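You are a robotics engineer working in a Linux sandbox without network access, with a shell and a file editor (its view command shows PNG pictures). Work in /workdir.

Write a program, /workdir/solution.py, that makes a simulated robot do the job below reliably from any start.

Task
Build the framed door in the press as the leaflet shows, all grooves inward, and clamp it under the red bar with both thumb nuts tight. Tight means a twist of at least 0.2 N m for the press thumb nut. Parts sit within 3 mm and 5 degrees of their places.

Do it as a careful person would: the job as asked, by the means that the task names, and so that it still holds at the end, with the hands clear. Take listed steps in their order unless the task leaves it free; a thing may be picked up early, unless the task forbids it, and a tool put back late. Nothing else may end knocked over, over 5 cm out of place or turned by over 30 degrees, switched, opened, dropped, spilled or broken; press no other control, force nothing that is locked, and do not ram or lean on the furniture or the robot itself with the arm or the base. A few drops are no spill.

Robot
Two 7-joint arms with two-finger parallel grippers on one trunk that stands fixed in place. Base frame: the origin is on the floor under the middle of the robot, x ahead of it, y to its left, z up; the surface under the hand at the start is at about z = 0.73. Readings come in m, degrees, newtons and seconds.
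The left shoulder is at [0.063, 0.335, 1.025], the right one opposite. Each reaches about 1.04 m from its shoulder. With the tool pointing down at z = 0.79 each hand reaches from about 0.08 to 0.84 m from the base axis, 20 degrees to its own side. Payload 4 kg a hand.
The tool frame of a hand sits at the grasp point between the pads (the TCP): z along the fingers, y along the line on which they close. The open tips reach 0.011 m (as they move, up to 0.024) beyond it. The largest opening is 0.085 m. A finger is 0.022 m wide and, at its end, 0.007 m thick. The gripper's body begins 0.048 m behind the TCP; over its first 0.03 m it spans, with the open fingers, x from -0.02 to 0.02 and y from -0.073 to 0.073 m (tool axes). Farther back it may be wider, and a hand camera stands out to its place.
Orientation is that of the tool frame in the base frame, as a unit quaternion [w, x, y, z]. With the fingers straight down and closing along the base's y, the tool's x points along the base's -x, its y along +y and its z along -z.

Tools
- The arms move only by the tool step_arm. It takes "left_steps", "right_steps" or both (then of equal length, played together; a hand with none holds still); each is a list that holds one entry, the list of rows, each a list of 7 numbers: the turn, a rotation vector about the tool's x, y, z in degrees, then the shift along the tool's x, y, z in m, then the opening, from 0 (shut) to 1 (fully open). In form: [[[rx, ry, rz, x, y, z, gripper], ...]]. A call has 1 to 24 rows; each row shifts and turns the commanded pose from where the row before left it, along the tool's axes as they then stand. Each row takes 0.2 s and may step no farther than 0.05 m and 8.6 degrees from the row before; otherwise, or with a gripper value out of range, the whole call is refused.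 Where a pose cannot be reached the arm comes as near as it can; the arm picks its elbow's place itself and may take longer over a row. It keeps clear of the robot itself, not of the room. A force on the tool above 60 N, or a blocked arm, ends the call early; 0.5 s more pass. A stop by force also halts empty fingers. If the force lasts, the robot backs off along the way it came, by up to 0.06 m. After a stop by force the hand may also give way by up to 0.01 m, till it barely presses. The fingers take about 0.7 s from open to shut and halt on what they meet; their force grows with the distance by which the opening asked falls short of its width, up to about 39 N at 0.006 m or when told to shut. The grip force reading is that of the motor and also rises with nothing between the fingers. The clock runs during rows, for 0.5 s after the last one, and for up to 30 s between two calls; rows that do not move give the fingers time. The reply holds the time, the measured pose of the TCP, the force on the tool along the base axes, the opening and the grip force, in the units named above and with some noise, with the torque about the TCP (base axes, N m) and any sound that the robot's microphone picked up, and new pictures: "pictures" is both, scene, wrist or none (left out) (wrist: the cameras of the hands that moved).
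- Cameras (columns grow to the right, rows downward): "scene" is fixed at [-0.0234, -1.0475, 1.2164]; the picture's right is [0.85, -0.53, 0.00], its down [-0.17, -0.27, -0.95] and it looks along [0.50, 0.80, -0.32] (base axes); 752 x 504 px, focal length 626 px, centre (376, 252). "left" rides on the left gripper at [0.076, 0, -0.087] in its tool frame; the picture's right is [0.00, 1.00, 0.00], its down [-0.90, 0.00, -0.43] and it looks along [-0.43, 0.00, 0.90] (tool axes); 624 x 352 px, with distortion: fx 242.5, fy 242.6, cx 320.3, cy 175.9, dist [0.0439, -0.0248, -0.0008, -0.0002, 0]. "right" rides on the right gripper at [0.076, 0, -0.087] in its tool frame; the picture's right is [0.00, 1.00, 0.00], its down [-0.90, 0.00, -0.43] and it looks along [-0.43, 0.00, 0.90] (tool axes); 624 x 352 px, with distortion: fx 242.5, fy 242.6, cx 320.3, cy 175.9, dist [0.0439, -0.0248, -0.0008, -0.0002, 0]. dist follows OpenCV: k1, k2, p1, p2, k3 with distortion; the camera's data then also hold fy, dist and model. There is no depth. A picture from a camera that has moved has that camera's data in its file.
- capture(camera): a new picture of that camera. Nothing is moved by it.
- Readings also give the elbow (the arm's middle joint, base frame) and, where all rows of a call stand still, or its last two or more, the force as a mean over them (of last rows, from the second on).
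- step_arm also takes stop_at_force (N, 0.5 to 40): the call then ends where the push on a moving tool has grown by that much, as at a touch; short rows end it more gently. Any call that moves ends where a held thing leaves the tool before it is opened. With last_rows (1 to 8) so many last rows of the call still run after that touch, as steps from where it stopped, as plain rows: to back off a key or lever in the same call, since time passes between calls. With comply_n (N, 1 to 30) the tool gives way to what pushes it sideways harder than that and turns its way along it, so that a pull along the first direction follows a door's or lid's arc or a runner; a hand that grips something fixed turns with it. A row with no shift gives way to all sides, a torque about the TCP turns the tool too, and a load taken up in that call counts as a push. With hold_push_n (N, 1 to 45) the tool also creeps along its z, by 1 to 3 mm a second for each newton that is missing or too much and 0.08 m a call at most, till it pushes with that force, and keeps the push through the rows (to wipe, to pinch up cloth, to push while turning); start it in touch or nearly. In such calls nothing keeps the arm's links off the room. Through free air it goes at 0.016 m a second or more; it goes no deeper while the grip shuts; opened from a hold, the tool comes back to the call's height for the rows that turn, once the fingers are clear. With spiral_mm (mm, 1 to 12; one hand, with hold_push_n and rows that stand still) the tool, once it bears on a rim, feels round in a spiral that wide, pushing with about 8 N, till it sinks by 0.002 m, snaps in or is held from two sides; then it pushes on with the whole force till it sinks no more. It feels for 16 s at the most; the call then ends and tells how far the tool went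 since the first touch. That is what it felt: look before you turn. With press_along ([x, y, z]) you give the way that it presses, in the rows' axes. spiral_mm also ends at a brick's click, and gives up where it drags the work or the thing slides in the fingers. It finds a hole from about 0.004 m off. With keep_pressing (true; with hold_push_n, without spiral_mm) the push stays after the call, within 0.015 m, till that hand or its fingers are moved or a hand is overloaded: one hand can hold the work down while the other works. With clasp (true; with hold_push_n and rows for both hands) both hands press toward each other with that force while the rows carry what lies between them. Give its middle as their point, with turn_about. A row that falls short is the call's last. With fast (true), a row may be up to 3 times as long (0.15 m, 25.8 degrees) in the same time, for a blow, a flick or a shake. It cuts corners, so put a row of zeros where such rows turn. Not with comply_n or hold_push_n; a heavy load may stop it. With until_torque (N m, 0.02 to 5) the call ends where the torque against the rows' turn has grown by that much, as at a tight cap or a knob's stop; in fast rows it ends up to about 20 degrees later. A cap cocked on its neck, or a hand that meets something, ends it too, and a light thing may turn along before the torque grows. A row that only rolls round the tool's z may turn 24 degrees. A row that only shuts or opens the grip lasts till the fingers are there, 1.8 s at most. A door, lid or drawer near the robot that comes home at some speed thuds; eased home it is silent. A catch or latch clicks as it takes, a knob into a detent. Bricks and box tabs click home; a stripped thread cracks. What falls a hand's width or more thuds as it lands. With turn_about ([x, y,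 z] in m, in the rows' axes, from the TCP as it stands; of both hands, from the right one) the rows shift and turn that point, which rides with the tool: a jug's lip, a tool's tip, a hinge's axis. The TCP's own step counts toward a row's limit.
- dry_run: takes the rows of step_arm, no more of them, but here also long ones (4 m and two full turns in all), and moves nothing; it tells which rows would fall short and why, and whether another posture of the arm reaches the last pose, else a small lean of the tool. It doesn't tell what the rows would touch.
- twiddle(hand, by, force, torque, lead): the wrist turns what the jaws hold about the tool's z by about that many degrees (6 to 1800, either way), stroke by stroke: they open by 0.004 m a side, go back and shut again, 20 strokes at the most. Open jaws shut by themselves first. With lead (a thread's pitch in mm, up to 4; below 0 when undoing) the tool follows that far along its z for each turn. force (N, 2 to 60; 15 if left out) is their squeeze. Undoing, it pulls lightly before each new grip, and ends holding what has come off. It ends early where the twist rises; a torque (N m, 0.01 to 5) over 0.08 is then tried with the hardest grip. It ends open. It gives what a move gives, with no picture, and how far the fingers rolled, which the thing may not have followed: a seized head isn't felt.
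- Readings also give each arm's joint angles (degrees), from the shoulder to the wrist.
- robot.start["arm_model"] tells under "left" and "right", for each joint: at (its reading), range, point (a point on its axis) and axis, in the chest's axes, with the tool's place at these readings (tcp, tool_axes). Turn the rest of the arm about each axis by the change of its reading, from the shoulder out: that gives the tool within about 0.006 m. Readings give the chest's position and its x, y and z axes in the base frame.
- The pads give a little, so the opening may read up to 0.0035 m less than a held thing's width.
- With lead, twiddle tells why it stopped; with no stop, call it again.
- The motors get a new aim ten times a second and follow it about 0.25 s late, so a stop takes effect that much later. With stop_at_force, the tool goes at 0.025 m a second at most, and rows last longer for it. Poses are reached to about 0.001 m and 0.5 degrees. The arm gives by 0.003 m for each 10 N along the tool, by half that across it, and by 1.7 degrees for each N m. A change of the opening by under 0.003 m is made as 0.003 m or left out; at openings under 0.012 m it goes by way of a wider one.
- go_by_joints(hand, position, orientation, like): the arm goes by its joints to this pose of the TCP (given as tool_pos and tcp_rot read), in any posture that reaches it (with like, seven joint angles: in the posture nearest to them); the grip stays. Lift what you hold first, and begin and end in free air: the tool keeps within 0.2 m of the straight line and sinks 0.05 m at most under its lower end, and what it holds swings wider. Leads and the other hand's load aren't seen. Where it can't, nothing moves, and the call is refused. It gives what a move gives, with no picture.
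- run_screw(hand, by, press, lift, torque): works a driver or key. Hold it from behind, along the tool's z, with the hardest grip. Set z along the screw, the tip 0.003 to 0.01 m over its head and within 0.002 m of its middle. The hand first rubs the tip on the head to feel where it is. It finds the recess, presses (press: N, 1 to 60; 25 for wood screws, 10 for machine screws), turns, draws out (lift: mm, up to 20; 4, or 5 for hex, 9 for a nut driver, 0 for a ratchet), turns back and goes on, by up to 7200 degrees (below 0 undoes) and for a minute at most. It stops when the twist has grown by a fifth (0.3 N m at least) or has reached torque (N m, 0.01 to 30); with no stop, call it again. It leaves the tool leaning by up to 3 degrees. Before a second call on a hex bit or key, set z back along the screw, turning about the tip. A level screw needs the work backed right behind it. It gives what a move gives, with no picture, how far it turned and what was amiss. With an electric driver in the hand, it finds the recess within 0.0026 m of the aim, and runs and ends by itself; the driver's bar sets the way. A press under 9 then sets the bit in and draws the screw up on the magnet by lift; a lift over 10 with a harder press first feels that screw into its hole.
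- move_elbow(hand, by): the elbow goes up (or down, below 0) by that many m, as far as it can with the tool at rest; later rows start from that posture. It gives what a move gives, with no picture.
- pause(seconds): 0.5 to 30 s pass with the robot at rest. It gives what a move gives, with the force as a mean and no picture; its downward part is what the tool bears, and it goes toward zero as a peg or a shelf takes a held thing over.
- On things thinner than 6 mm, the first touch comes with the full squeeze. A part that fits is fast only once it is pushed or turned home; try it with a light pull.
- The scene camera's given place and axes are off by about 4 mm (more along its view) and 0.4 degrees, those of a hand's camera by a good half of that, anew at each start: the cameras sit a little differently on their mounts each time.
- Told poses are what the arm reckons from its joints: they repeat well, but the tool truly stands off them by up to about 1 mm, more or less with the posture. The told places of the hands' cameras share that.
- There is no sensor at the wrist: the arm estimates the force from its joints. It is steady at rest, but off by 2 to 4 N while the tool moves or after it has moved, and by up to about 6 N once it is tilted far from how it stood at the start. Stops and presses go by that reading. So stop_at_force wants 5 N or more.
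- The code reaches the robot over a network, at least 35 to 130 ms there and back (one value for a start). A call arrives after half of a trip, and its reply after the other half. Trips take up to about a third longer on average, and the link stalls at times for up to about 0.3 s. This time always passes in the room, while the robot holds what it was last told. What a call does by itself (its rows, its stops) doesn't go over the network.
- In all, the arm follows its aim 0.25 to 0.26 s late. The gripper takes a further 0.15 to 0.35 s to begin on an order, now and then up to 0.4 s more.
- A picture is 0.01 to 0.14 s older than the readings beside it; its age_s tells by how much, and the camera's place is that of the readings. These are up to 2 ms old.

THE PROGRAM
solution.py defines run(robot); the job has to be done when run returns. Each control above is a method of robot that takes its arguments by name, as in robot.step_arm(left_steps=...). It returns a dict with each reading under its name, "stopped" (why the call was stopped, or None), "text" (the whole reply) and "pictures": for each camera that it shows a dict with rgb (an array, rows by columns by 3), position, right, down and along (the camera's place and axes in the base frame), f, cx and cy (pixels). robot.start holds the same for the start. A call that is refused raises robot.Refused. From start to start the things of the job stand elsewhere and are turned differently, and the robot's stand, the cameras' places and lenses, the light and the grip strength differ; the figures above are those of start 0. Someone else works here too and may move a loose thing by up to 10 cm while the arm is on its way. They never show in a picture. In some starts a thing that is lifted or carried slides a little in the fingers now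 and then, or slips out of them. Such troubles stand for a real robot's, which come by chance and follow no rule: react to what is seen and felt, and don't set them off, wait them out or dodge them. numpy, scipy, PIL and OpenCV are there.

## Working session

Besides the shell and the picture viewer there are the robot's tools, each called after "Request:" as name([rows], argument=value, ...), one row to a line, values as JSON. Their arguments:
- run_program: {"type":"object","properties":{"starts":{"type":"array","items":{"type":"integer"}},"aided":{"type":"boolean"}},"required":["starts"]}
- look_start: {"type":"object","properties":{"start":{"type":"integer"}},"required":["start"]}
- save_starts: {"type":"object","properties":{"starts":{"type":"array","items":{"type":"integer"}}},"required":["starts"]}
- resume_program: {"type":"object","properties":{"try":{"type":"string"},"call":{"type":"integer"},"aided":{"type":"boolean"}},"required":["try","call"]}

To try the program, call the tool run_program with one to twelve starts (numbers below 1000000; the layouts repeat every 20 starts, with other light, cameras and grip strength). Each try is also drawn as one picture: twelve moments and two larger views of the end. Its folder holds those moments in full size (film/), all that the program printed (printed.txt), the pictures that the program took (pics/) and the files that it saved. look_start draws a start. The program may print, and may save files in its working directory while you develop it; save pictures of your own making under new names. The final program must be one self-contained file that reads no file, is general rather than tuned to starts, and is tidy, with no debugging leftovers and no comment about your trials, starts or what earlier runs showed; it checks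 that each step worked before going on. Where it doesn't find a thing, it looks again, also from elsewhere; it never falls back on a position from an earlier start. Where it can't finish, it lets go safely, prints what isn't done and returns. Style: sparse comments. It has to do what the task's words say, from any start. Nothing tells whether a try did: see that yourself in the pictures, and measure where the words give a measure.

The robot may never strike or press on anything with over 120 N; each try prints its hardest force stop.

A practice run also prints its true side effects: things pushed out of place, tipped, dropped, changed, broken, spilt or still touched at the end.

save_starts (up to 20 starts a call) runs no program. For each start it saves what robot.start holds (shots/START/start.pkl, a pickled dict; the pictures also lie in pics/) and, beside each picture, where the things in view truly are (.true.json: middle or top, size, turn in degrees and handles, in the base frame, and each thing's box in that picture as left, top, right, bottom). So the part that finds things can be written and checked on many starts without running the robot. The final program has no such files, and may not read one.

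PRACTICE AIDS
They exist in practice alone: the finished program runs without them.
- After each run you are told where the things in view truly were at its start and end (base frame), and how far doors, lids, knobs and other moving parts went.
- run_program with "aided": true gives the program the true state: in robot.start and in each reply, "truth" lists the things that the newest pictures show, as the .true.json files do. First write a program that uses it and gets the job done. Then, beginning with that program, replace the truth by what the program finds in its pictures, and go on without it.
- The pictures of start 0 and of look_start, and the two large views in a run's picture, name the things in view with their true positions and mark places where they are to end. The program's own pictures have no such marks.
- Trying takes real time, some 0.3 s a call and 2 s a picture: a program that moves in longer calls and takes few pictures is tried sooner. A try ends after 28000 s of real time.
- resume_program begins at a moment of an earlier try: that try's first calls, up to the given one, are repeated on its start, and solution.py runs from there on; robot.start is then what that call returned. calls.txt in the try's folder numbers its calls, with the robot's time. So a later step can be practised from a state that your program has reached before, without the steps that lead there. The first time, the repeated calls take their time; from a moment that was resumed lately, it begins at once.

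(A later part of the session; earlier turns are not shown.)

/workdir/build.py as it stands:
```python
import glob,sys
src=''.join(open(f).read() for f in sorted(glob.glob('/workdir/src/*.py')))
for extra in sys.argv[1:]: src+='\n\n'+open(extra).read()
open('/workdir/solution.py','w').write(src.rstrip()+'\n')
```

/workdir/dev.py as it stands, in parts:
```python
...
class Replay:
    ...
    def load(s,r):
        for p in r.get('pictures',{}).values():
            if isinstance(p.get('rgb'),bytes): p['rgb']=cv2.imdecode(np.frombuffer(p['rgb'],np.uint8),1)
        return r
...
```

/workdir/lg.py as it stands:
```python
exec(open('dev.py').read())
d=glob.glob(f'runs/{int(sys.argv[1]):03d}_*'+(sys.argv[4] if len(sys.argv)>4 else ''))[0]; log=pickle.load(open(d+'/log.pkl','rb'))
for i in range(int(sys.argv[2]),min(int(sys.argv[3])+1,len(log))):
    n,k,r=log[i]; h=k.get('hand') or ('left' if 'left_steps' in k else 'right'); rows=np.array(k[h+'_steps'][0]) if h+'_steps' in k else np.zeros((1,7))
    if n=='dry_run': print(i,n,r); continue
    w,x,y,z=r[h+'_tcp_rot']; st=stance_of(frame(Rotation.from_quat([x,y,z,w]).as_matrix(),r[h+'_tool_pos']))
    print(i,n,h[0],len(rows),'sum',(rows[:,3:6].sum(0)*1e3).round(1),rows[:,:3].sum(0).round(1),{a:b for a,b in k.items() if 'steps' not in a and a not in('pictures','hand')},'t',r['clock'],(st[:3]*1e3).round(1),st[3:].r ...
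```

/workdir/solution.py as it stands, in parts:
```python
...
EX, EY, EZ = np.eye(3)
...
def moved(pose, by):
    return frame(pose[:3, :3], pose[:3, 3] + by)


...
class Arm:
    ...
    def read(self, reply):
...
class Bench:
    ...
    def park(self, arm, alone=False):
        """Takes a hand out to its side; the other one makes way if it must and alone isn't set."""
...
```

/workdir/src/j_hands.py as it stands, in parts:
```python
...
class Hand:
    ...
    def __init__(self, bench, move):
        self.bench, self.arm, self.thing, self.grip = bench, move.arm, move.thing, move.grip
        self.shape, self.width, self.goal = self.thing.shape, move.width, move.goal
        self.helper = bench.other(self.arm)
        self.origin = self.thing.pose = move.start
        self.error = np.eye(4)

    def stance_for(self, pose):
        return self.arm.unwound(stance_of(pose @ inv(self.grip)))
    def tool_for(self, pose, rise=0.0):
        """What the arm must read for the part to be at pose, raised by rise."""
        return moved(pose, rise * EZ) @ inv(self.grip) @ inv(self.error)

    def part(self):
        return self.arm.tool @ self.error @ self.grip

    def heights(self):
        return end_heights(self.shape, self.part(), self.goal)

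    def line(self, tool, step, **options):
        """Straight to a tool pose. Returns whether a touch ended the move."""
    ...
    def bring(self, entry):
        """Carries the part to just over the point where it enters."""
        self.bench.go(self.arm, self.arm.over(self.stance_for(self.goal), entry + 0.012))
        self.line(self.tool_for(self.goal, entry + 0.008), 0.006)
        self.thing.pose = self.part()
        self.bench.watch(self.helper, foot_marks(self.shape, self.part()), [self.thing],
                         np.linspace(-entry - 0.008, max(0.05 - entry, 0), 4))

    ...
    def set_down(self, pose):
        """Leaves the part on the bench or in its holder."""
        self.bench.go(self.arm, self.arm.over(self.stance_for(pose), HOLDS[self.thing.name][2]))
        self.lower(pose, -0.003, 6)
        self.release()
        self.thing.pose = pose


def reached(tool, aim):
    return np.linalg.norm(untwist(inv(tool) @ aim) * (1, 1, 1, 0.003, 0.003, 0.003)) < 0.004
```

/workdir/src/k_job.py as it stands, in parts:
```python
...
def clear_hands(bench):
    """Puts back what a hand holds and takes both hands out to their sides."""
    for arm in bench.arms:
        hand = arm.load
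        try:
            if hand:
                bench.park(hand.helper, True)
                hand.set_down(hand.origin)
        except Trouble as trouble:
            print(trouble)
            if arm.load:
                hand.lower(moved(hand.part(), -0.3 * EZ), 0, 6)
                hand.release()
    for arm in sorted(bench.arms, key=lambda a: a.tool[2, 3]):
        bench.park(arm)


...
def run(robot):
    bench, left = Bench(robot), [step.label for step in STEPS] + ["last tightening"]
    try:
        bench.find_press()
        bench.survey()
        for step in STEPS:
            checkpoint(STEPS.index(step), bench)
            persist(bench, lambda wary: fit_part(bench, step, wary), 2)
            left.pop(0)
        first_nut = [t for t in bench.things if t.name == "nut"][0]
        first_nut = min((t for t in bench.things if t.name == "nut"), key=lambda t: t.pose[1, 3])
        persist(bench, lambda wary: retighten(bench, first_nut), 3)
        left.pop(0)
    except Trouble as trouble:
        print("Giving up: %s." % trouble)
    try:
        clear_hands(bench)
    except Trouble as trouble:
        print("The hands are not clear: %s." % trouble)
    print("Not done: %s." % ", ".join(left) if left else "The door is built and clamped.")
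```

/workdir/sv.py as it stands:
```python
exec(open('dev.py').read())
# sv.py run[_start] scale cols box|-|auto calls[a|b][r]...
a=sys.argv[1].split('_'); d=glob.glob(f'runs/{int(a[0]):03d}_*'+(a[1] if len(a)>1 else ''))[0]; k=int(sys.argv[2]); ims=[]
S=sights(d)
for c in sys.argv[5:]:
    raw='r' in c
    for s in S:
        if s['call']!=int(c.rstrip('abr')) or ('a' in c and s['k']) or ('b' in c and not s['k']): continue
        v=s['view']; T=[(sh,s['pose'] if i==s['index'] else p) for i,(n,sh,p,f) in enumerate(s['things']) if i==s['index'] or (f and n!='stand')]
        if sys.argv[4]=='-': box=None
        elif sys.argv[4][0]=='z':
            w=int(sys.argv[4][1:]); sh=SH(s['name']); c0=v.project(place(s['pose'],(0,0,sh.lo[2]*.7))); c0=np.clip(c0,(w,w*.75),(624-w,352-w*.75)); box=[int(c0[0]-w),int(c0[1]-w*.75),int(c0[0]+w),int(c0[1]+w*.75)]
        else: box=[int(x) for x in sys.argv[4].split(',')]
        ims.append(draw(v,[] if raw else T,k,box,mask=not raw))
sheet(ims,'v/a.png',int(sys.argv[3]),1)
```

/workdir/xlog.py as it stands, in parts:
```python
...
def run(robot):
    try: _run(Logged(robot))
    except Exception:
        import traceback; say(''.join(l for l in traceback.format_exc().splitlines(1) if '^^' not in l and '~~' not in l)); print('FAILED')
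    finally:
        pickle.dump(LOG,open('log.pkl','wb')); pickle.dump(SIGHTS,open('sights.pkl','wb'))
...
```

```bash
cd /workdir && python - <<'E'
def sub(path,old,new,count=1):
    s=open(path).read(); assert old in s,(path,old[:60]); open(path,'w').write(s.replace(old,new,count))
sub('src/j_hands.py','''        self.error = np.eye(4)

    def stance_for''','''        self.error, self.entry = np.eye(4), 0.0

    def stance_for''')
sub('src/j_hands.py','''        self.line(self.tool_for(self.goal, entry + 0.008), 0.006)
        self.thing.pose = self.part()
''','''        self.line(self.tool_for(self.goal, entry + 0.008), 0.006)
        self.thing.pose, self.entry = self.part(), entry
''')
sub('src/j_hands.py','''def reached(tool, aim):''','''    def put_back(self):
        if self.entry:
            self.arm.line(moved(self.arm.aim, max(self.entry + 0.012 - self.heights().min(), 0) * EZ), 0.004)
        self.bench.park(self.helper, True)
        self.set_down(self.origin)


def reached(tool, aim):''')
sub('src/j_hands.py','''        self.thing.pose = pose


    def put_back''','''        self.thing.pose = pose

    def put_back''')
sub('src/k_job.py','''                bench.park(hand.helper, True)
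                hand.set_down(hand.origin)
''','''                hand.put_back()
''')
sub('src/k_job.py','''        first_nut = [t for t in bench.things if t.name == "nut"][0]
''','')
E
python build.py xlog.py && python -c "import ast;ast.parse(open('solution.py').read())"
```

```text
(no output)
```

Request:
run_program(starts=[40,41,43,44], aided=true)

```text
start 40: the program ran to its end; ended at 1286 s after 483 calls; force stops 0; side effects: none; picture: runs/020_start40/film.png
truly, at the start (base frame, m): door stile middle [0.296, 0.004, 0.752], turned -94.0 degrees; door stile middle [0.291, -0.407, 0.752], turned -96.0 degrees; door rail middle [0.529, 0.063, 0.78], turned 79.0 degrees; door rail middle [0.365, 0.054, 0.78], turned -78.0 degrees; loose tenon middle [0.414, 0.233, 0.755], turned -90.0 degrees; loose tenon middle [0.414, 0.181, 0.755], turned -90.0 degrees; loose tenon middle [0.414, 0.129, 0.755], turned -90.0 degrees; loose tenon middle [0.414, 0.077, 0.755], turned -90.0 degrees; centre panel middle [0.592, -0.491, 0.793], turned -92.0 degrees; clamp bar middle [0.392, -0.189, 0.741], turned -91.0 degrees; press thumb nut middle [0.321, -0.192, 0.739], turned -16.0 degrees; press thumb nut middle [0.444, -0.556, 0.739], turned -113.0 degrees
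truly, at the end (base frame, m): door stile middle [0.483, -0.18, 0.77], turned 90.0 degrees; door stile middle [0.482, -0.181, 0.915], turned -90.0 degrees; door rail middle [0.483, -0.053, 0.843], turned -91.0 degrees; door rail middle [0.482, -0.308, 0.843], turned 90.0 degrees; centre panel middle [0.483, -0.181, 0.842], turned 90.0 degrees; clamp bar middle [0.483, -0.18, 0.949], turned 90.0 degrees; press thumb nut middle [0.483, -0.358, 0.969], turned -119.0 degrees; press thumb nut middle [0.483, -0.002, 0.969], turned 146.0 degrees
no free way for the right hand
The door is built and clamped.

start 41: the program ran to its end; ended at 781 s after 417 calls; force stops 0; side effects: none; picture: runs/020_start41/film.png
truly, at the start (base frame, m): door stile middle [0.373, -0.035, 0.752], turned -92.0 degrees; door stile middle [0.385, -0.389, 0.752], turned -86.0 degrees; door rail middle [0.418, 0.167, 0.78], turned 4.0 degrees; door rail middle [0.418, 0.231, 0.78], turned 34.0 degrees; loose tenon middle [0.495, 0.258, 0.755], turned -96.0 degrees; loose tenon middle [0.49, 0.206, 0.755], turned -96.0 degrees; loose tenon middle [0.485, 0.154, 0.755], turned -96.0 degrees; loose tenon middle [0.48, 0.102, 0.755], turned -96.0 degrees; centre panel middle [0.612, -0.482, 0.793], turned -107.0 degrees; clamp bar middle [0.448, -0.247, 0.741], turned -89.0 degrees; press thumb nut middle [0.442, -0.49, 0.739], turned -100.0 degrees; press thumb nut middle [0.494, -0.62, 0.739], turned 148.0 degrees; leaflet middle [0.671, 0.221, 0.875], turned -88.0 degrees; rail holder middle [0.512, 0.178, 0.739], turned -96.0 degrees
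truly, at the end (base frame, m): door stile middle [0.533, -0.179, 0.77], turned 90.0 degrees; door stile middle [0.533, -0.179, 0.916], turned 90.0 degrees; door rail middle [0.533, -0.307, 0.843], turned 91.0 degrees; door rail middle [0.532, -0.052, 0.843], turned -90.0 degrees; centre panel middle [0.533, -0.179, 0.842], turned 90.0 degrees; clamp bar middle [0.531, -0.181, 0.969], turned 91.0 degrees; press thumb nut middle [0.442, -0.49, 0.739], turned -100.0 degrees; press thumb nut middle [0.494, -0.62, 0.739], turned 148.0 degrees; soft-close damper middle [0.33, 0.65, 0.74], turned -90.0 degrees
the bar slipped out of the fingers
no bar is to be seen
Giving up: it was tried 2 times.
Not done: red bar, right nut, left nut, last tightening.

start 43: the program ran to its end; ended at 645 s after 357 calls; force stops 1, the hardest at 93 N; side effects: none; picture: runs/020_start43/film.png
truly, at the start (base frame, m): door stile middle [0.33, 0.309, 0.752], turned 88.0 degrees; door stile middle [0.273, -0.231, 0.752], turned -90.0 degrees; door rail middle [0.625, 0.026, 0.78], turned 134.0 degrees; door rail middle [0.466, 0.482, 0.78], turned 61.0 degrees; loose tenon middle [0.402, 0.376, 0.755], turned -96.0 degrees; loose tenon middle [0.397, 0.325, 0.755], turned -96.0 degrees; loose tenon middle [0.392, 0.273, 0.755], turned -96.0 degrees; loose tenon middle [0.386, 0.221, 0.755], turned -96.0 degrees; centre panel middle [0.576, -0.312, 0.793], turned -99.0 degrees; clamp bar middle [0.377, -0.073, 0.741], turned -93.0 degrees; press thumb nut middle [0.468, -0.341, 0.739], turned 79.0 degrees; press thumb nut middle [0.486, -0.28, 0.739], turned -67.0 degrees
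truly, at the end (base frame, m): door stile middle [0.483, -0.029, 0.77], turned -90.0 degrees; door stile middle [0.273, -0.231, 0.752], turned -90.0 degrees; door rail middle [0.483, -0.156, 0.843], turned 90.0 degrees; door rail middle [0.415, 0.427, 0.764], turned 85.0 degrees; loose tenon middle [0.397, 0.475, 0.753], turned 80.0 degrees; loose tenon middle [0.483, 0.098, 0.793], turned 90.0 degrees; loose tenon middle [0.483, -0.156, 0.893], turned 90.0 degrees; centre panel middle [0.483, -0.03, 0.842], turned 90.0 degrees; clamp bar middle [0.377, -0.073, 0.741], turned -93.0 degrees; press thumb nut middle [0.468, -0.341, 0.739], turned 79.0 degrees; press thumb nut middle [0.486, -0.28, 0.739], turned -67.0 degrees; leaflet middle [0.617, 0.344, 0.875], turned -90.0 degrees
the upper left tenon does not go in
the left hand was stopped: stopped in row 20 (left hand): the force on the tool passed its limit at 93 N (the readings are from after the stop); the commanded pose is now the measured one
the fingers met something at the tenon
Giving up: it was tried 2 times.
Not done: upper left tenon, upper stile, red bar, right nut, left nut, last tightening.

start 44: the program ran to its end; ended at 638 s after 325 calls; force stops 0; side effects: none; picture: runs/020_start44/film.png
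truly, at the start (base frame, m): door stile middle [0.434, 0.214, 0.752], turned -90.0 degrees; door stile middle [0.45, -0.271, 0.752], turned -97.0 degrees; door rail middle [0.497, 0.271, 0.78], turned 35.0 degrees; door rail middle [0.513, 0.412, 0.78], turned 30.0 degrees; loose tenon middle [0.564, 0.333, 0.755], turned -90.0 degrees; loose tenon middle [0.564, 0.281, 0.755], turned -90.0 degrees; loose tenon middle [0.564, 0.229, 0.755], turned -90.0 degrees; loose tenon middle [0.564, 0.177, 0.755], turned -90.0 degrees; centre panel middle [0.743, -0.292, 0.793], turned -128.0 degrees; clamp bar middle [0.531, -0.084, 0.741], turned -86.0 degrees; press thumb nut middle [0.731, -0.15, 0.739], turned -94.0 degrees; press thumb nut middle [0.502, -0.523, 0.739], turned 109.0 degrees; rail holder middle [0.588, 0.255, 0.739], turned -90.0 degrees; leaflet middle [0.75, 0.278, 0.875], turned -84.0 degrees
truly, at the end (base frame, m): door stile middle [0.633, -0.08, 0.77], turned 90.0 degrees; door stile middle [0.45, -0.271, 0.752], turned -97.0 degrees; door rail middle [0.633, -0.208, 0.843], turned 90.0 degrees; door rail middle [0.633, 0.047, 0.843], turned -91.0 degrees; loose tenon middle [0.659, 0.278, 0.734], turned 112.0 degrees; loose tenon middle [0.632, -0.207, 0.892], turned 90.0 degrees; centre panel middle [0.633, -0.081, 0.842], turned -90.0 degrees; clamp bar middle [0.531, -0.084, 0.741], turned -86.0 degrees; press thumb nut middle [0.731, -0.15, 0.739], turned -94.0 degrees; press thumb nut middle [0.502, -0.523, 0.739], turned 109.0 degrees; clamp peg middle [0.341, 0.737, 0.76], turned -90.0 degrees
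the tenon slipped out of the fingers
no tenon is to be seen
Giving up: it was tried 2 times.
Not done: upper left tenon, upper stile, red bar, right nut, left nut, last tightening.
```

```bash
cd /workdir
cat > nt.sh <<'E'
grep -v '^     \[\|^cp\|shut' runs/$(printf %03d $1)_start$2/notes.txt | cut -c1-${W:-150}
E
bash nt.sh 20 40 | grep -v hover; echo; bash nt.sh 20 41 | tail -22
```

```text
28 survey missing []
== lower stile right [90.  3.]
43 measure lower stile r 65/66 225/236 v[0.1 -0.2 0.5 0 0 0]
45 lower lower stile r off[-0.2 0.3 16.9 0.3 0 0] gap18.0 F[-1.0 0 -1.0] 
47 measure lower stile r 65/65 215/222 v[0 0 0 0 0 0]
51 checked lower stile r 185/185 268/274 v[0.1 -0.2 0.4 -0.1 -0.1 0]
== lower right tenon right [90. 11.]
68 measure tenon r 44/52 88/101 v[0.2 -0.5 0.2 0 0.3 0]
70 lower tenon r off[-0.5 0.2 12.2 -0.1 0.2 -0.1] gap8.0 F[1.0 0 0] row 7 
75 seat tenon r off[-0.4 0 9.6 -0.2 0.2 -0.1] gap8.0 F[3.0 2.0 2.0] 
77 measure tenon r 14/23 46/52 v[0.2 -0.4 -0.4 0 0.1 0]
81 checked tenon r 96/107 82/106 v[-0.3 0.1 9.6 1.1 -0.2 0.6]
pressed right [9.6, 0.0]
94 checked tenon r 77/97 83/88 v[-0.6 0.5 -0.1 -0.4 -0.7 0]
== lower left tenon right [-90.  11.]
111 measure tenon r 51/57 78/101 v[-0.4 0 0.5 0 0.3 0]
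113 lower tenon r off[0.2 0.7 13.6 0 -0.3 -0.3] gap8.0 F[0 2.0 -1.0] row 6 
118 seat tenon r off[0 0.4 10 0 0 -0.3] gap8.0 F[-1.0 1.0 -1.0] 
120 measure tenon r 36/39 44/58 v[-0.1 0 -0.2 0 0.1 0]
124 checked tenon r 99/107 93/106 v[0 0.5 9.5 -0.2 -0.4 -0.2]
pressed right [9.5, 0.3]
137 checked tenon r 80/97 82/89 v[0.2 0.6 0.1 -0.4 0.4 -0.8]
== right rail right [90. 11.]
154 measure rail r 142/146 162/179 v[0.1 -0.2 -0.2 -0.1 -0.1 0]
156 lower rail r off[-0.7 -0.3 0.6 0.1 0.2 -0.1] gap18.0 F[0 1.0 7.0] 
160 checked rail r 206/209 221/252 v[-0.7 0.5 0.3 -0.1 0.1 -0.2]
== detour left rail left [0.32 0.05]
172 lower rail l off[-0.5 -0.4 0.7 0.2 0.1 0.2] gap44.9 F[0 1.0 1.0] row 16
== left rail left [270.  11.]
188 measure rail l 153/156 104/110 v[-0.1 -0.2 0 -0.2 -0.2 0.1]
190 lower rail l off[0.3 0.3 0.5 -0.2 0 -0.1] gap18.0 F[-1.0 1.0 6.0] 
194 checked rail l 206/209 165/174 v[0.3 0.1 0.1 0 0.1 -0.2]
== panel right [-90.   3.]
   wide [1.4, 0.0, 1.4, 0.0, 0.0, 0.0] 0.76 0.77
212 measure panel r 31/32 108/152 v[0.9 -0.1 0.5 0.2 0.5 -0.1]
214 sweep panel r off[-0.1 -6.8 110.1 6.9 0.1 -0.2] gap6.0 F[2.0 1.0 -1.0] 
215 sweep panel r off[0.4 -6.4 105.2 6.8 0 -0.2] gap6.0 F[2.0 2.0 -2.0] 
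216 sweep panel r off[0.2 -10.6 104.5 6.8 0 -0.2] gap6.0 F[2.0 1.0 -1.0] 
217 sweep panel r off[-0.3 -0.3 100.9 0.1 0.1 -0.3] gap6.0 F[0 2.0 -1.0] 
219 measure panel r 30/32 119/144 v[0.4 0 -0.9 0.2 0.1 0]
221 lower panel r off[0.8 -0.4 -0.5 0.1 -0.3 0] gap6.0 F[2.0 2.0 6.0] 
225 checked panel r 51/66 49/54 v[-0.2 -0.6 0.6 0.6 -0.9 -0.4]
pressed right [1.7, 0.4]
234 checked panel r 29/38 68/79 v[-0.3 -0.4 -0.4 0.3 -0.3 -0.1]
== upper right tenon right [90.  3.]
251 measure tenon r 40/41 81/105 v[-0.4 0 1.8 0 1.2 0]
253 lower tenon r off[0.4 1.0 11.5 0.4 -0.2 0.3] gap8.0 F[0 2.0 2.0] row 7 
257 seat tenon r off[0.3 0.8 8.6 0.5 -0.2 0.3] gap8.0 F[2.0 1.0 3.0] 
259 measure tenon r 27/32 42/54 v[0.6 0 -0.6 0 -0.9 0]
263 checked tenon r 100/107 98/104 v[-0.5 -0.8 10 0.5 -1.0 0.3]
pressed right [10.0, -0.4]
277 checked tenon r 75/97 74/86 v[-0.1 -0.9 0 1.5 0.4 0.1]
== upper left tenon left [270.   3.]
296 measure tenon l 34/38 74/92 v[1.5 -0.2 1.5 -0.1 -2.4 0]
298 lower tenon l off[-0.4 0.9 9.7 0.6 -0.3 0.2] gap8.0 F[0 0 0] row 9 
304 seat tenon l off[0.1 0.5 7.1 0.1 -0.2 0.1] gap8.0 F[1.0 0 2.0] 
   wide [-4.2, 0.0, 0.0, 0.0, 12.0, 0.0] 0.7 0.73
306 measure tenon l 13/19 33/47 v[0 0 -2.3 0 -0.1 0]
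310 checked tenon l 104/107 81/114 v[-0.4 -0.1 9.3 -0.6 -2.5 0.3]
pressed left [9.3, -0.5]
324 checked tenon l 74/97 85/98 v[0.3 -0.4 -0.1 0.6 -1.2 0.3]
== upper stile left [450.  19.]
340 measure upper stile l 41/42 161/166 v[0.8 -0.2 0.2 -0.1 -0.1 0]
342 lower upper stile l off[-0.4 -0.3 0.1 0.2 0 -0.1] gap18.0 F[0 0 3.0] 
346 checked upper stile l 77/77 178/183 v[-0.3 0.5 0.5 -0.6 0.1 -0.3]
== red bar right [90.  3.]
364 measure bar r 34/36 231/239 v[0.7 -0.2 -0.3 -0.1 -0.1 0]
366 lower bar r off[-0.9 -0.4 0.2 0.1 -0.2 0] gap29.9 F[-1.0 2.0 4.0] 
370 checked bar r 66/66 230/240 v[-0.8 0 0.5 0.6 -0.1 0.2]
== right nut right [90. -0.]
   wide [0.0, 0.0, -1.4, 0.0, -12.0, 0.0] 0.61 0.57
385 measure nut r 34/55 35/58 v[0.2 0 -0.1 0 -0.6 0]
387 lower nut r off[-0.4 0.6 8.2 -0.1 0 0.1] gap25.2 F[0 2.0 3.0] row 7 
   wide [0.0, 0.0, 0.0, 0.0, -3.0, 0.0] 0.72 0.68
389 measure nut r 39/55 42/58 v[-0.1 -0.1 0.3 0 -0.7 0]
twiddle 1030.0 False None [25.4]
twiddle 720.0 False None [19.4]
twiddle 656.0 False None [22.0]
twiddle 1.0 True the twist at the wrist rose to the torque asked for [22.6]
   wide [0.0, 0.0, -0.0, 0.0, 0.0, 0.0] 0.78 0.78
404 checked nut r 83/99 74/101 v[-0.2 0.5 0.1 -0.1 0.3 0]
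== left nut right [90. -0.]
   way right [  0.44  -0.56   0.8  140.     0.  ] row 6, 7 (row 6: joint 1, 7 at its end (1 is at the shoulder); short by 0.039 m and 22.0 degrees; an
   way right [  0.44  -0.56   0.8  140.     0.  ] row 6, 7, 8 (row 6: joint 1, 7 at its end (1 is at the shoulder); short by 0.023 m and 15.0 degrees;
TROUBLE 409 no free way for the right hand
   way right [  0.37  -0.36   1.08 180.     0.  ] row 3 (row 3: joint 1, 7 at its end (1 is at the shoulder); short by 0.04 m and 22.0 degrees; anothe
   way right [  0.37  -0.36   1.08 180.     0.  ] row 3 (row 3: joint 1, 7 at its end (1 is at the shoulder); short by 0.04 m and 22.0 degrees; anothe
   way right [  0.46  -0.57   1.1  155.     0.  ] row 2 (row 2: joint 1, 7 at its end (1 is at the shoulder); short by 0.056 m and 30.0 degrees; anoth
   way right [  0.46  -0.57   1.1  155.     0.  ] row 2 (row 2: joint 1, 7 at its end (1 is at the shoulder); short by 0.056 m and 30.0 degrees; anoth
437 survey missing []
== left nut right [90. -0.]
   wide [0.0, 0.0, -1.4, 0.0, -6.0, 0.0] 0.65 0.68
455 measure nut r 36/55 38/58 v[0.6 -0.2 -1.7 0 -0.9 0]
457 lower nut r off[-0.3 0.3 9.3 0 -0.1 -0.1] gap25.7 F[1.0 1.0 2.0] row 7 
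   wide [-1.4, 0.0, 1.4, 0.0, -9.0, 0.0] 0.65 0.65
459 measure nut r 38/55 37/60 v[0 -0.2 0.7 0 -0.9 0]
twiddle 970.0 False None [25.9]
twiddle 900.0 False None [19.4]
twiddle 296.0 True the twist at the wrist rose to the torque asked for [22.7]
   wide [0.0, 0.0, -0.0, 0.0, 0.0, 0.0] 0.78 0.78
473 checked nut r 77/99 79/101 v[-0.1 0.6 -0.2 0.3 0.3 0]
twiddle 291.0 True the twist at the wrist rose to the torque asked for [21.5]

314 hover bar r d[0.2 0.1 0 0 0 0.1] 95/96
326 measure bar r 33/36 176/216 v[-1.9 -0.2 0.1 0.1 -0.6 -0.1]
328 lower bar r off[0.8 0.6 20.8 -0.1 0.5 0.1] gap30.1 F[0 0 1.0] row 10
   wide [1.4, 0.0, 0.0, 0.0, -5.4, 0.0] 0.38 0.96
330 measure bar r 28/32 211/217 v[-0.2 0 0.1 0.1 0 0.1]
TROUBLE 331 the bar slipped out of the fingers
   way right [  0.4   -0.36   1.08 180.     0.  ] row 3 (row 3: joint 1, 7 at its end (1 is at the shoulder); short by 0.041 m and 22.0 degrees; anoth
   way right [  0.4   -0.36   1.08 180.     0.  ] row 3 (row 3: joint 1, 7 at its end (1 is at the shoulder); short by 0.041 m and 22.0 degrees; anoth
   way right [  0.51  -0.6    1.1  155.     0.  ] row 1, 2 (row 1: joint 1, 7 at its end (1 is at the shoulder); short by 0.007 m and 3.0 degrees; ano
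   way right [  0.51  -0.6    1.1  155.     0.  ] row 1, 2 (row 1: joint 1, 7 at its end (1 is at the shoulder); short by 0.007 m and 3.0 degrees; ano
362 survey missing ['bar']
   way right [  0.39  -0.33   1.08 180.    -3.01] row 3 (row 3: joint 1, 7 at its end (1 is at the shoulder); short by 0.033 m and 16.0 degrees; anoth
   way right [  0.39  -0.33   1.08 180.    -3.01] row 3 (row 3: joint 1, 7 at its end (1 is at the shoulder); short by 0.033 m and 16.0 degrees; anoth
   way right [  0.5   -0.53   1.1  155.    -7.56] row 2 (row 2: joint 1, 7 at its end (1 is at the shoulder); short by 0.072 m and 32.0 degrees; anoth
   way right [  0.5   -0.53   1.1  155.    -7.56] row 2 (row 2: joint 1, 7 at its end (1 is at the shoulder); short by 0.072 m and 32.0 degrees; anoth
389 survey missing ['bar']
   way right [  0.39  -0.36   1.08 180.     1.6 ] row 8 (row 8: joint 7 at its end (1 is at the shoulder); short by 0.008 m and 15.0 degrees; another 
   way right [  0.39  -0.36   1.08 180.     1.6 ] row 9 (row 9: joint 7 at its end (1 is at the shoulder); short by 0.008 m and 15.0 degrees; another 
   way right [  0.52  -0.58   1.1  155.     2.52] row 7 (row 7: joint 1, 7 at its end (1 is at the shoulder); short by 0.036 m and 28.0 degrees; anoth
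   way right [  0.52  -0.58   1.1  155.     2.52] row 8 (row 8: joint 1, 7 at its end (1 is at the shoulder); short by 0.035 m and 28.0 degrees; anoth
415 survey missing ['bar']
TROUBLE 415 no bar is to be seen
```

```bash
cd /workdir && bash nt.sh 20 43 | grep -v hover| tail -75; echo; bash nt.sh 20 44 | tail -22
```

```text
105 measure tenon l 40/44 71/98 v[1.0 0 -1.0 0 -1.0 0]
107 lower tenon l off[0.2 -0.2 11.3 -0.3 0.1 -0.1] gap7.9 F[0 1.0 0] row 7 
113 seat tenon l off[0.3 -0.2 0.1 -0.1 -0.2 -0.1] gap7.9 F[1.0 0 -1.0] 
   wide [7.0, 0.0, -8.4, 0.0, -4.8, 0.0] 0.79 0.52
115 measure tenon l 11/16 35/42 v[0 0.1 -1.8 0 -2.8 0]
119 checked tenon l 86/97 76/96 v[-0.2 0.1 0 0.3 -0.8 0.4]
== right rail right [90. 11.]
135 measure rail r 152/154 106/112 v[-0.2 -0.4 0.6 -0.2 -0.1 0.1]
137 lower rail r off[-0.5 -0.5 0.5 0.1 0.2 0] gap18.0 F[-2.0 -1.0 7.0] 
141 checked rail r 200/209 161/174 v[-0.3 0 0.3 -0.1 0 0.2]
== left rail left [270.  11.]
158 measure rail l 153/153 90/113 v[-0.4 0 0.3 0.2 0.1 -0.1]
160 lower rail l off[-0.2 0.1 0.4 0 0 0] gap18.0 F[-2.0 2.0 8.0] 
164 checked rail l 202/209 168/174 v[0 -0.1 0.1 0 0.1 0]
== panel right [-90.   3.]
   wide [0.0, 0.0, 0.0, 0.0, 0.0, 0.0] 0.66 0.66
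180 measure panel r 29/30 81/137 v[0.2 -0.4 0.2 0 -0.2 0.1]
182 sweep panel r off[-0.2 -6.2 110.9 6.9 0.1 -0.1] gap6.0 F[2.0 0 -1.0] 
183 sweep panel r off[-0.4 -5.8 104.9 6.8 0 -0.1] gap6.0 F[0 0 0] 
184 sweep panel r off[-0.3 -10.4 104.9 6.8 0 -0.1] gap6.0 F[1.0 -1.0 0] 
185 sweep panel r off[-0.7 0.2 101.9 0.2 -0.2 0.1] gap6.0 F[-1.0 0 1.0] 
   wide [0.0, 0.0, 0.0, 0.0, 0.6, 0.0] 0.62 0.62
187 measure panel r 22/28 75/128 v[-0.1 0 0.9 0 0.1 0.1]
189 lower panel r off[-1.6 0.9 -0.6 0.2 0 -0.2] gap6.0 F[-1.0 -2.0 5.0] 
   wide [-2.8, 0.0, 0.0, 0.0, -1.3, 0.0] 0.74 0.78
193 checked panel r 36/66 71/78 v[-1.2 0 -0.5 0.8 -0.1 -0.2]
== upper right tenon left [450.   3.]
   wide [-1.4, 0.0, 9.8, 0.0, 2.4, 0.0] 0.77 0.71
209 measure tenon l 22/27 74/98 v[-1.2 -0.3 1.5 0 1.3 0]
211 lower tenon l off[0 0.9 10.4 0.2 -0.2 0.2] gap7.9 F[-1.0 -1.0 2.0] row 8 
219 seat tenon l off[0 0.2 -1.0 0 0 0.1] gap7.9 F[0 0 1.0] 
   wide [4.2, 0.0, -5.6, 0.0, 2.4, 0.0] 0.65 0.4
221 measure tenon l 4/6 24/37 v[0.2 0 -0.8 0 0.9 0]
   wide [0.0, 0.0, 1.3, 0.0, -4.8, 0.0] 0.76 0.77
225 checked tenon l 77/97 72/99 v[-1.0 0.1 0.8 -0.4 -1.4 0.7]
== upper left tenon left [450.  11.]
   wide [0.0, 0.0, 9.8, 0.0, 2.4, 0.0] 0.71 0.78
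241 measure tenon l 3/6 81/102 v[0.1 0 -0.8 0 -1.0 0]
   wide [-1.4, 0.0, -8.4, 0.0, 0.0, 0.0] 0.68 0.77
244 measure tenon l 9/16 80/100 v[0.2 0.1 -0.1 0 -1.1 0]
   wide [1.4, 0.0, 11.2, 0.0, 2.4, 0.0] 0.66 0.7
247 measure tenon l 0/5 71/102 v[-0.8 -0.2 2.4 0 2.3 0]
249 lower tenon l off[0.2 -0.8 8.8 -0.4 0.1 0.1] gap7.9 F[-2.0 0 2.0] row 8 
254 seat tenon l off[0 -0.6 5.9 -0.3 0.2 0.3] gap7.9 F[1.0 -1.0 4.0] 
   wide [5.6, 0.0, -9.8, 0.0, -12.0, 0.0] 0.63 0.84
256 measure tenon l 0/0 54/64 v[0.2 0 -0.9 0 -0.4 0]
   wide [-4.2, 0.0, 1.4, 0.0, 9.6, 0.0] 0.7 0.72
259 measure tenon l 0/2 52/72 v[-0.2 0 0 0 0.1 0]
261 lower tenon l off[0.1 -1.1 16.6 -0.3 -0.2 0.1] gap7.9 F[-1.0 0 2.0] row 6 
265 seat tenon l off[0.8 0 16.2 -0.1 -0.2 0.2] gap7.9 F[0 -1.0 1.0] 
267 measure tenon l 3/12 65/72 v[-1.3 0 -0.8 0 0 0]
270 measure tenon l 16/25 60/70 v[0.2 0.1 -0.1 0 -0.4 0]
272 lower tenon l off[-0.3 -1.8 17.1 0.1 0.1 0.2] gap7.9 F[-1.0 0 2.0] row 5 
277 seat tenon l off[-0.1 -0.2 16.9 0 0 0.1] gap7.9 F[0 0 2.0] 
279 measure tenon l 4/8 60/67 v[0.1 0.2 -0.1 0 -1.0 0]
   wide [2.8, 0.0, 0.0, 0.0, -4.8, 0.0] 0.77 0.8
282 measure tenon l 16/25 54/66 v[0.7 -0.3 -1.3 0 -1.3 0]
284 lower tenon l off[0.1 0.5 18.0 -0.1 0.1 0] gap7.9 F[1.0 -1.0 2.0] row 5 
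288 seat tenon l off[0.3 -0.1 17.8 -0.1 0.1 0] gap7.9 F[1.0 -1.0 1.0] 
290 measure tenon l 18/24 56/64 v[-0.5 -0.2 0.5 0 -1.0 0]
293 measure tenon l 19/23 54/60 v[0.5 0.1 -0.9 0 -0.6 0]
295 lower tenon l off[-0.8 -0.2 18.0 -0.1 0.2 0] gap7.9 F[0 0 1.0] row 5 
300 seat tenon l off[0.1 0 17.0 -0.2 0.3 0] gap7.9 F[1.0 0 1.0] 
302 measure tenon l 16/22 51/56 v[0.3 -0.2 -0.6 0 -1.7 0]
   wide [4.2, 0.0, 1.4, 0.0, -9.6, 0.0] 0.76 0.76
305 measure tenon l 11/24 51/58 v[0.2 0 -0.3 0 -0.5 0]
307 lower tenon l off[1.4 -0.6 17.8 0 0.1 -0.3] gap7.9 F[-1.0 -1.0 2.0] row 5 
311 seat tenon l off[0.3 -0.2 17.6 -0.2 0.1 -0.4] gap7.9 F[0 -1.0 1.0] 
   wide [4.2, 0.0, 1.4, 0.0, -12.0, 0.0] 0.76 0.7
313 measure tenon l 17/23 40/52 v[0.3 0.1 0.2 0 0 0]
TROUBLE 314 the upper left tenon does not go in
320 lower tenon l off[-3.1 -5.9 299.6 0.1 0.2 -0.2] gap7.9 F[0 -1.0 2.0] row 3 
350 survey missing []
== upper left tenon left [270.   3.]
TROUBLE 355 the fingers met something at the tenon

186 sweep panel r off[0.5 -5.1 107.0 7.0 0.5 -0.1] gap6.1 F[2.0 2.0 3.0] 
187 sweep panel r off[0 -9.4 103.9 7.1 0.2 -0.1] gap6.1 F[-1.0 0 -1.0] 
188 sweep panel r off[0.6 0.8 101.1 0.1 0.3 -0.3] gap6.1 F[2.0 0 -2.0] 
   wide [0.0, 0.0, 0.0, 0.0, 0.0, 0.0] 0.78 0.78
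190 measure panel r 26/30 109/143 v[0.2 -0.1 0.1 0 0 0]
192 lower panel r off[-0.7 0.3 0.1 0 0 0] gap6.1 F[0 -1.0 8.0] 
   wide [0.0, 0.0, -0.1, 0.0, 0.6, 0.0] 0.77 0.77
196 checked panel r 49/68 64/78 v[-1.0 -0.5 -1.4 -0.1 -0.7 0.6]
== upper right tenon right [90. 27.]
200 hover tenon r d[0.5 0.8 0 0 0 -0.8] 84/105
212 measure tenon r 36/45 88/99 v[-0.4 0 0 0 0.3 0]
214 lower tenon r off[0.4 0.3 11.7 0 -0.3 -0.2] gap8.2 F[2.0 1.0 2.0] row 8 
224 seat tenon r off[0.6 0.1 -0.9 0.2 -0.3 -0.2] gap8.2 F[1.0 -2.0 4.0] 
226 measure tenon r 11/14 24/28 v[0 0.2 -0.5 0 -0.7 0]
230 checked tenon r 83/95 79/86 v[0.2 -0.1 -0.4 0.5 -1.0 -0.5]
== upper left tenon left [270.   3.]
235 hover tenon l d[-0.2 0.5 0 0 0 1.0] 87/105
TROUBLE 241 the tenon slipped out of the fingers
269 survey missing ['tenon']
296 survey missing ['tenon']
323 survey missing ['tenon']
TROUBLE 323 no tenon is to be seen
```

```bash
cd /workdir && python lg.py 20 236 243 44 | cut -c1-330; grep -l "held thing left" runs/*/notes.txt runs/*/printed.txt; python - <<'E'
import pickle,glob
for f in sorted(glob.glob('/workdir/runs/01[5-7]*/log.pkl')):
    log=pickle.load(open(f,'rb'))
    for i,(n,k,r) in enumerate(log):
        if 'held thing' in (r.get('stopped') or ''):
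            h='left' if 'left_steps' in k else 'right'
            for j in range(i-3,i+1): print(f,j,log[j][2]['clock'],log[j][2][h+'_tool_pos'],log[j][2][h+'_finger_gap'],log[j][2]['stopped'],len(log[j][1][h+'_steps'][0]))
E
python sv.py 20_43 4 4 z60 241 241r 244b 247b 256b 256br 209b 209br
```

```text
236 step_arm l 2 sum [ 1.4  0.1 28.6] [-0.1 -0.1 -0.9] {} t 452.3 [563.1 333.9 804.2] [90.97  3.08] [1.5, 0.9, -0.7] [0.07, 0.45, 0.1] 0.0187  
237 step_arm l 4 sum [ 1.   0.2 20.9] [-0.  0. -0.] {'stop_at_force': 10} t 453.7 [564.1 333.5 783. ] [90.97  3.08] [1.4, 1.3, 0.9] [-0.12, 0.23, 0.18] 0.0187  
238 step_arm l 1 sum [0. 0. 0.] [0. 0. 0.] {} t 454.9 [564.1 333.6 783.2] [90.97  3.08] [1.4, 1.3, 1.1] [-0.12, 0.24, 0.18] 0.0082  
239 step_arm l 5 sum [ -1.9  -0.1 -34.6] [-0.1 -0.1 -0. ] {} t 456.5 [564.5 333.6 818.6] [90.97  3.16] [0.9, 0.5, -1.3] [0.08, 0.15, -0.09] 0.0082  
240 dry_run {'stopped': None, 'every row is in reach': '', 'truth': [{'name': 'door stile', 'centre': [0.633, -0.08, 0.77], 'size': [0.3, 0.018, 0.045], 'yaw': 90.0, 'tilt': 0, 'foot_top_z': [0.748, 0.793]}, {'name': 'door stile', 'centre': [0.45, -0.271, 0.752], 'size': [0.3, 0.018, 0.045], 'yaw': -97.0, 'tilt': 180, 'foot_top_
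241 step_arm l 24 sum [ -32.8  127.6 -126.9] [  2.    4.8 163.5] {} t 460.4 [562.5 236.2 885.3] [6.77 0.46] [1.8, 1.1, 0.4] [-0.3, 0.36, 0.11] 0.0 stopped in row 14 (left hand): the held thing left the tool; the commanded pose is now the measured one 
242 dry_run {'stopped': None, 'every row is in reach': '', 'truth': [{'name': 'door stile', 'centre': [0.633, -0.08, 0.77], 'size': [0.3, 0.018, 0.045], 'yaw': 90.0, 'tilt': 0, 'foot_top_z': [0.748, 0.793]}, {'name': 'door stile', 'centre': [0.45, -0.271, 0.752], 'size': [0.3, 0.018, 0.045], 'yaw': -97.0, 'tilt': 180, 'foot_top_
243 step_arm l 16 sum [-297.1  -88.  -262.9] [ 0.4  0.5 96.8] {} t 464.4 [ 359.6  520.7 1149. ] [-89.67  -0.33] [0.5, 0.9, -1.1] [-0.01, 0.06, 0.04] 0.0  
runs/014_start22/printed.txt
```

View /workdir/v/a.png

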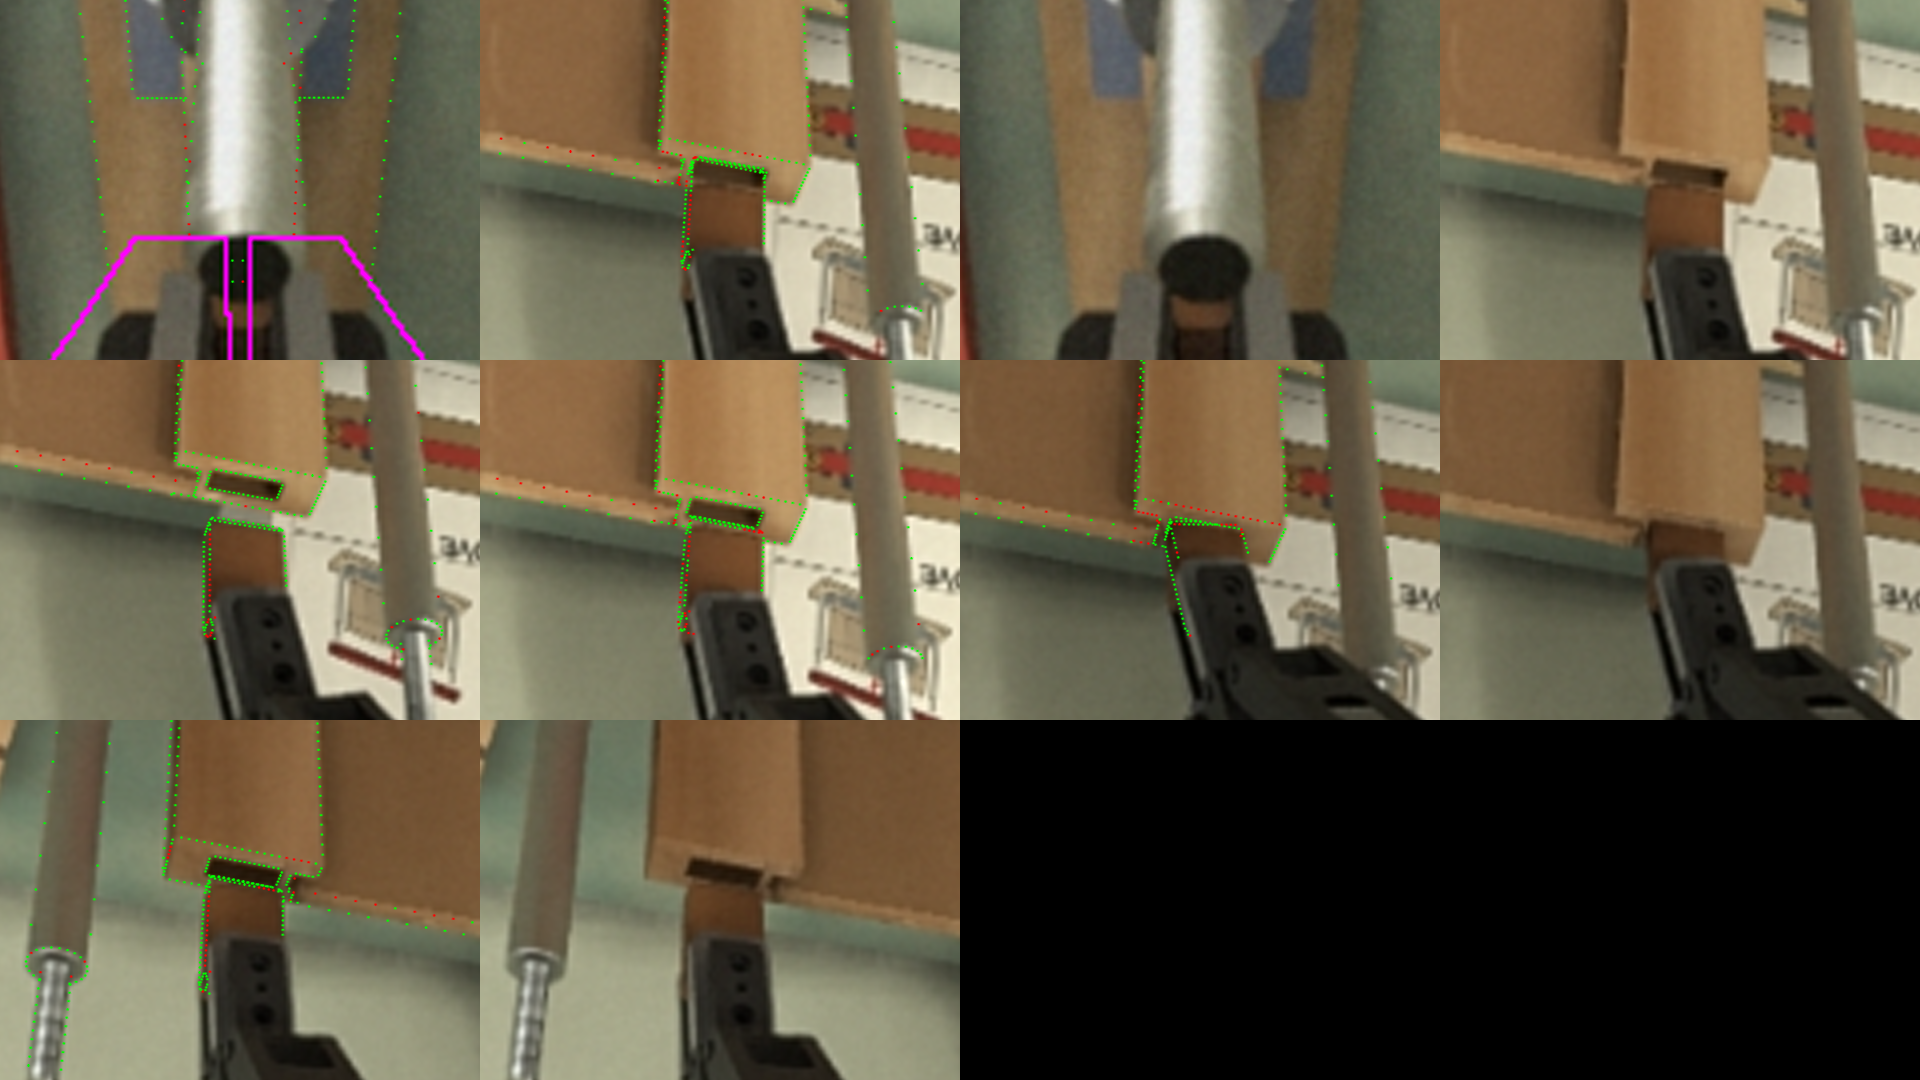

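```bash
cd /workdir && python - <<'E'
import pickle,numpy as np
for st in (40,41):
    log=pickle.load(open(f'runs/020_start{st}/log.pkl','rb')); last=None
    for i,(n,k,r) in enumerate(log):
        if 'right_joint angles' in r and abs(r['right_tool_pos'][1]+.52)<.003 and abs(r['right_tool_pos'][2]-1.15)<.003:
            j=np.round(r['right_joint angles']).astype(int).tolist()
            if last is None or abs(j[0]-last[0])>3: print(st,i,j,np.round(r['right_elbow'],2))
            last=j
    if st==40:
        for i in range(385,411):
            n,k,r=log[i]
            if 'right_joint angles' in r: print(i,n,np.round(r['right_joint angles']).astype(int).tolist(),r['right_tool_pos'],r.get("right joints allow a turn about the tool's z of"))
            elif i>404: print(i,r.get('right hand would fall short'))
E
python sv.py 20_41 2 2 - 326 330
```

```text
40 2 [-83, 13, -65, 80, 12, 94, 109] [ 0.06 -0.42  1.44]
40 162 [-162, -13, -110, 80, -12, 95, 140] [ 0.15 -0.28  1.43]
40 326 [-158, -18, -99, 80, -18, 97, 146] [ 0.18 -0.27  1.42]
40 411 [-163, -13, -111, 80, -12, 95, 140] [ 0.15 -0.29  1.43]
385 step_arm [-154, -23, -133, 91, -18, 74, 114] [0.4836, -0.3582, 1.0121] None
386 step_arm [-155, -23, -133, 91, -18, 74, 115] [0.4827, -0.3588, 1.0083] [90.0, -70.0]
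387 step_arm [-155, -24, -133, 92, -19, 72, 116] [0.4832, -0.3584, 0.9971] [80.0, -70.0]
388 step_arm [-155, -24, -133, 92, -19, 72, 116] [0.4832, -0.3584, 0.9971] [80.0, -70.0]
389 step_arm [-155, -24, -133, 92, -19, 72, 116] [0.4832, -0.3584, 0.9971] None
391 step_arm [-155, -24, -133, 92, -19, 72, 116] [0.4832, -0.3585, 0.9971] None
392 twiddle [-141, -62, -69, 93, -60, 107, -156] [0.4828, -0.3585, 0.9938] None
393 step_arm [-141, -61, -71, 93, -59, 106, -157] [0.4831, -0.3571, 0.9916] [20.0, -360.0]
394 twiddle [-141, -62, -70, 94, -60, 106, -156] [0.4827, -0.3582, 0.9878] None
395 step_arm [-141, -61, -71, 93, -59, 105, -158] [0.4828, -0.358, 0.9914] [20.0, -360.0]
396 twiddle [-139, -41, -96, 93, -41, 84, 43] [0.4832, -0.3586, 0.9904] None
397 step_arm [-139, -41, -96, 93, -41, 84, 43] [0.4832, -0.3586, 0.9904] [240.0, -160.0]
398 twiddle [-139, -42, -95, 93, -42, 85, 38] [0.4824, -0.358, 0.991] None
399 step_arm [-138, -40, -93, 88, -40, 89, 36] [0.4832, -0.3579, 1.0287] [230.0, -170.0]
401 step_arm [-138, -40, -93, 88, -40, 89, 36] [0.4833, -0.3582, 1.0282] None
402 step_arm [-138, -40, -93, 88, -40, 89, 36] [0.4832, -0.3582, 1.0282] None
403 step_arm [-138, -40, -93, 88, -40, 89, 36] [0.4833, -0.3582, 1.0283] [40.0, -170.0]
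404 step_arm [-138, -40, -93, 88, -40, 89, 36] [0.4833, -0.3582, 1.0283] None
405 None
406 step_arm [-138, -40, -93, 88, -40, 89, 36] [0.4833, -0.3581, 1.0283] None
407 step_arm [-138, -40, -93, 88, -40, 89, 36] [0.4832, -0.3583, 1.0283] None
408 row 6, 7 (row 6: joint 1, 7 at its end (1 is at the shoulder); short by 0.039 m and 22.0 degrees; another posture of the arm reaches the last pose)
409 row 6, 7, 8 (row 6: joint 1, 7 at its end (1 is at the shoulder); short by 0.023 m and 15.0 degrees; another posture of the arm reaches the last pose)
410 None
41 16 [-65, 8, -38, 81, 5, 93, 117] [ 0.08 -0.38  1.44]
41 89 [-88, 33, -101, 80, 34, 104, 84] [ 0.06 -0.56  1.38]
41 258 [-162, -13, -110, 80, -12, 95, 140] [ 0.15 -0.28  1.43]
```

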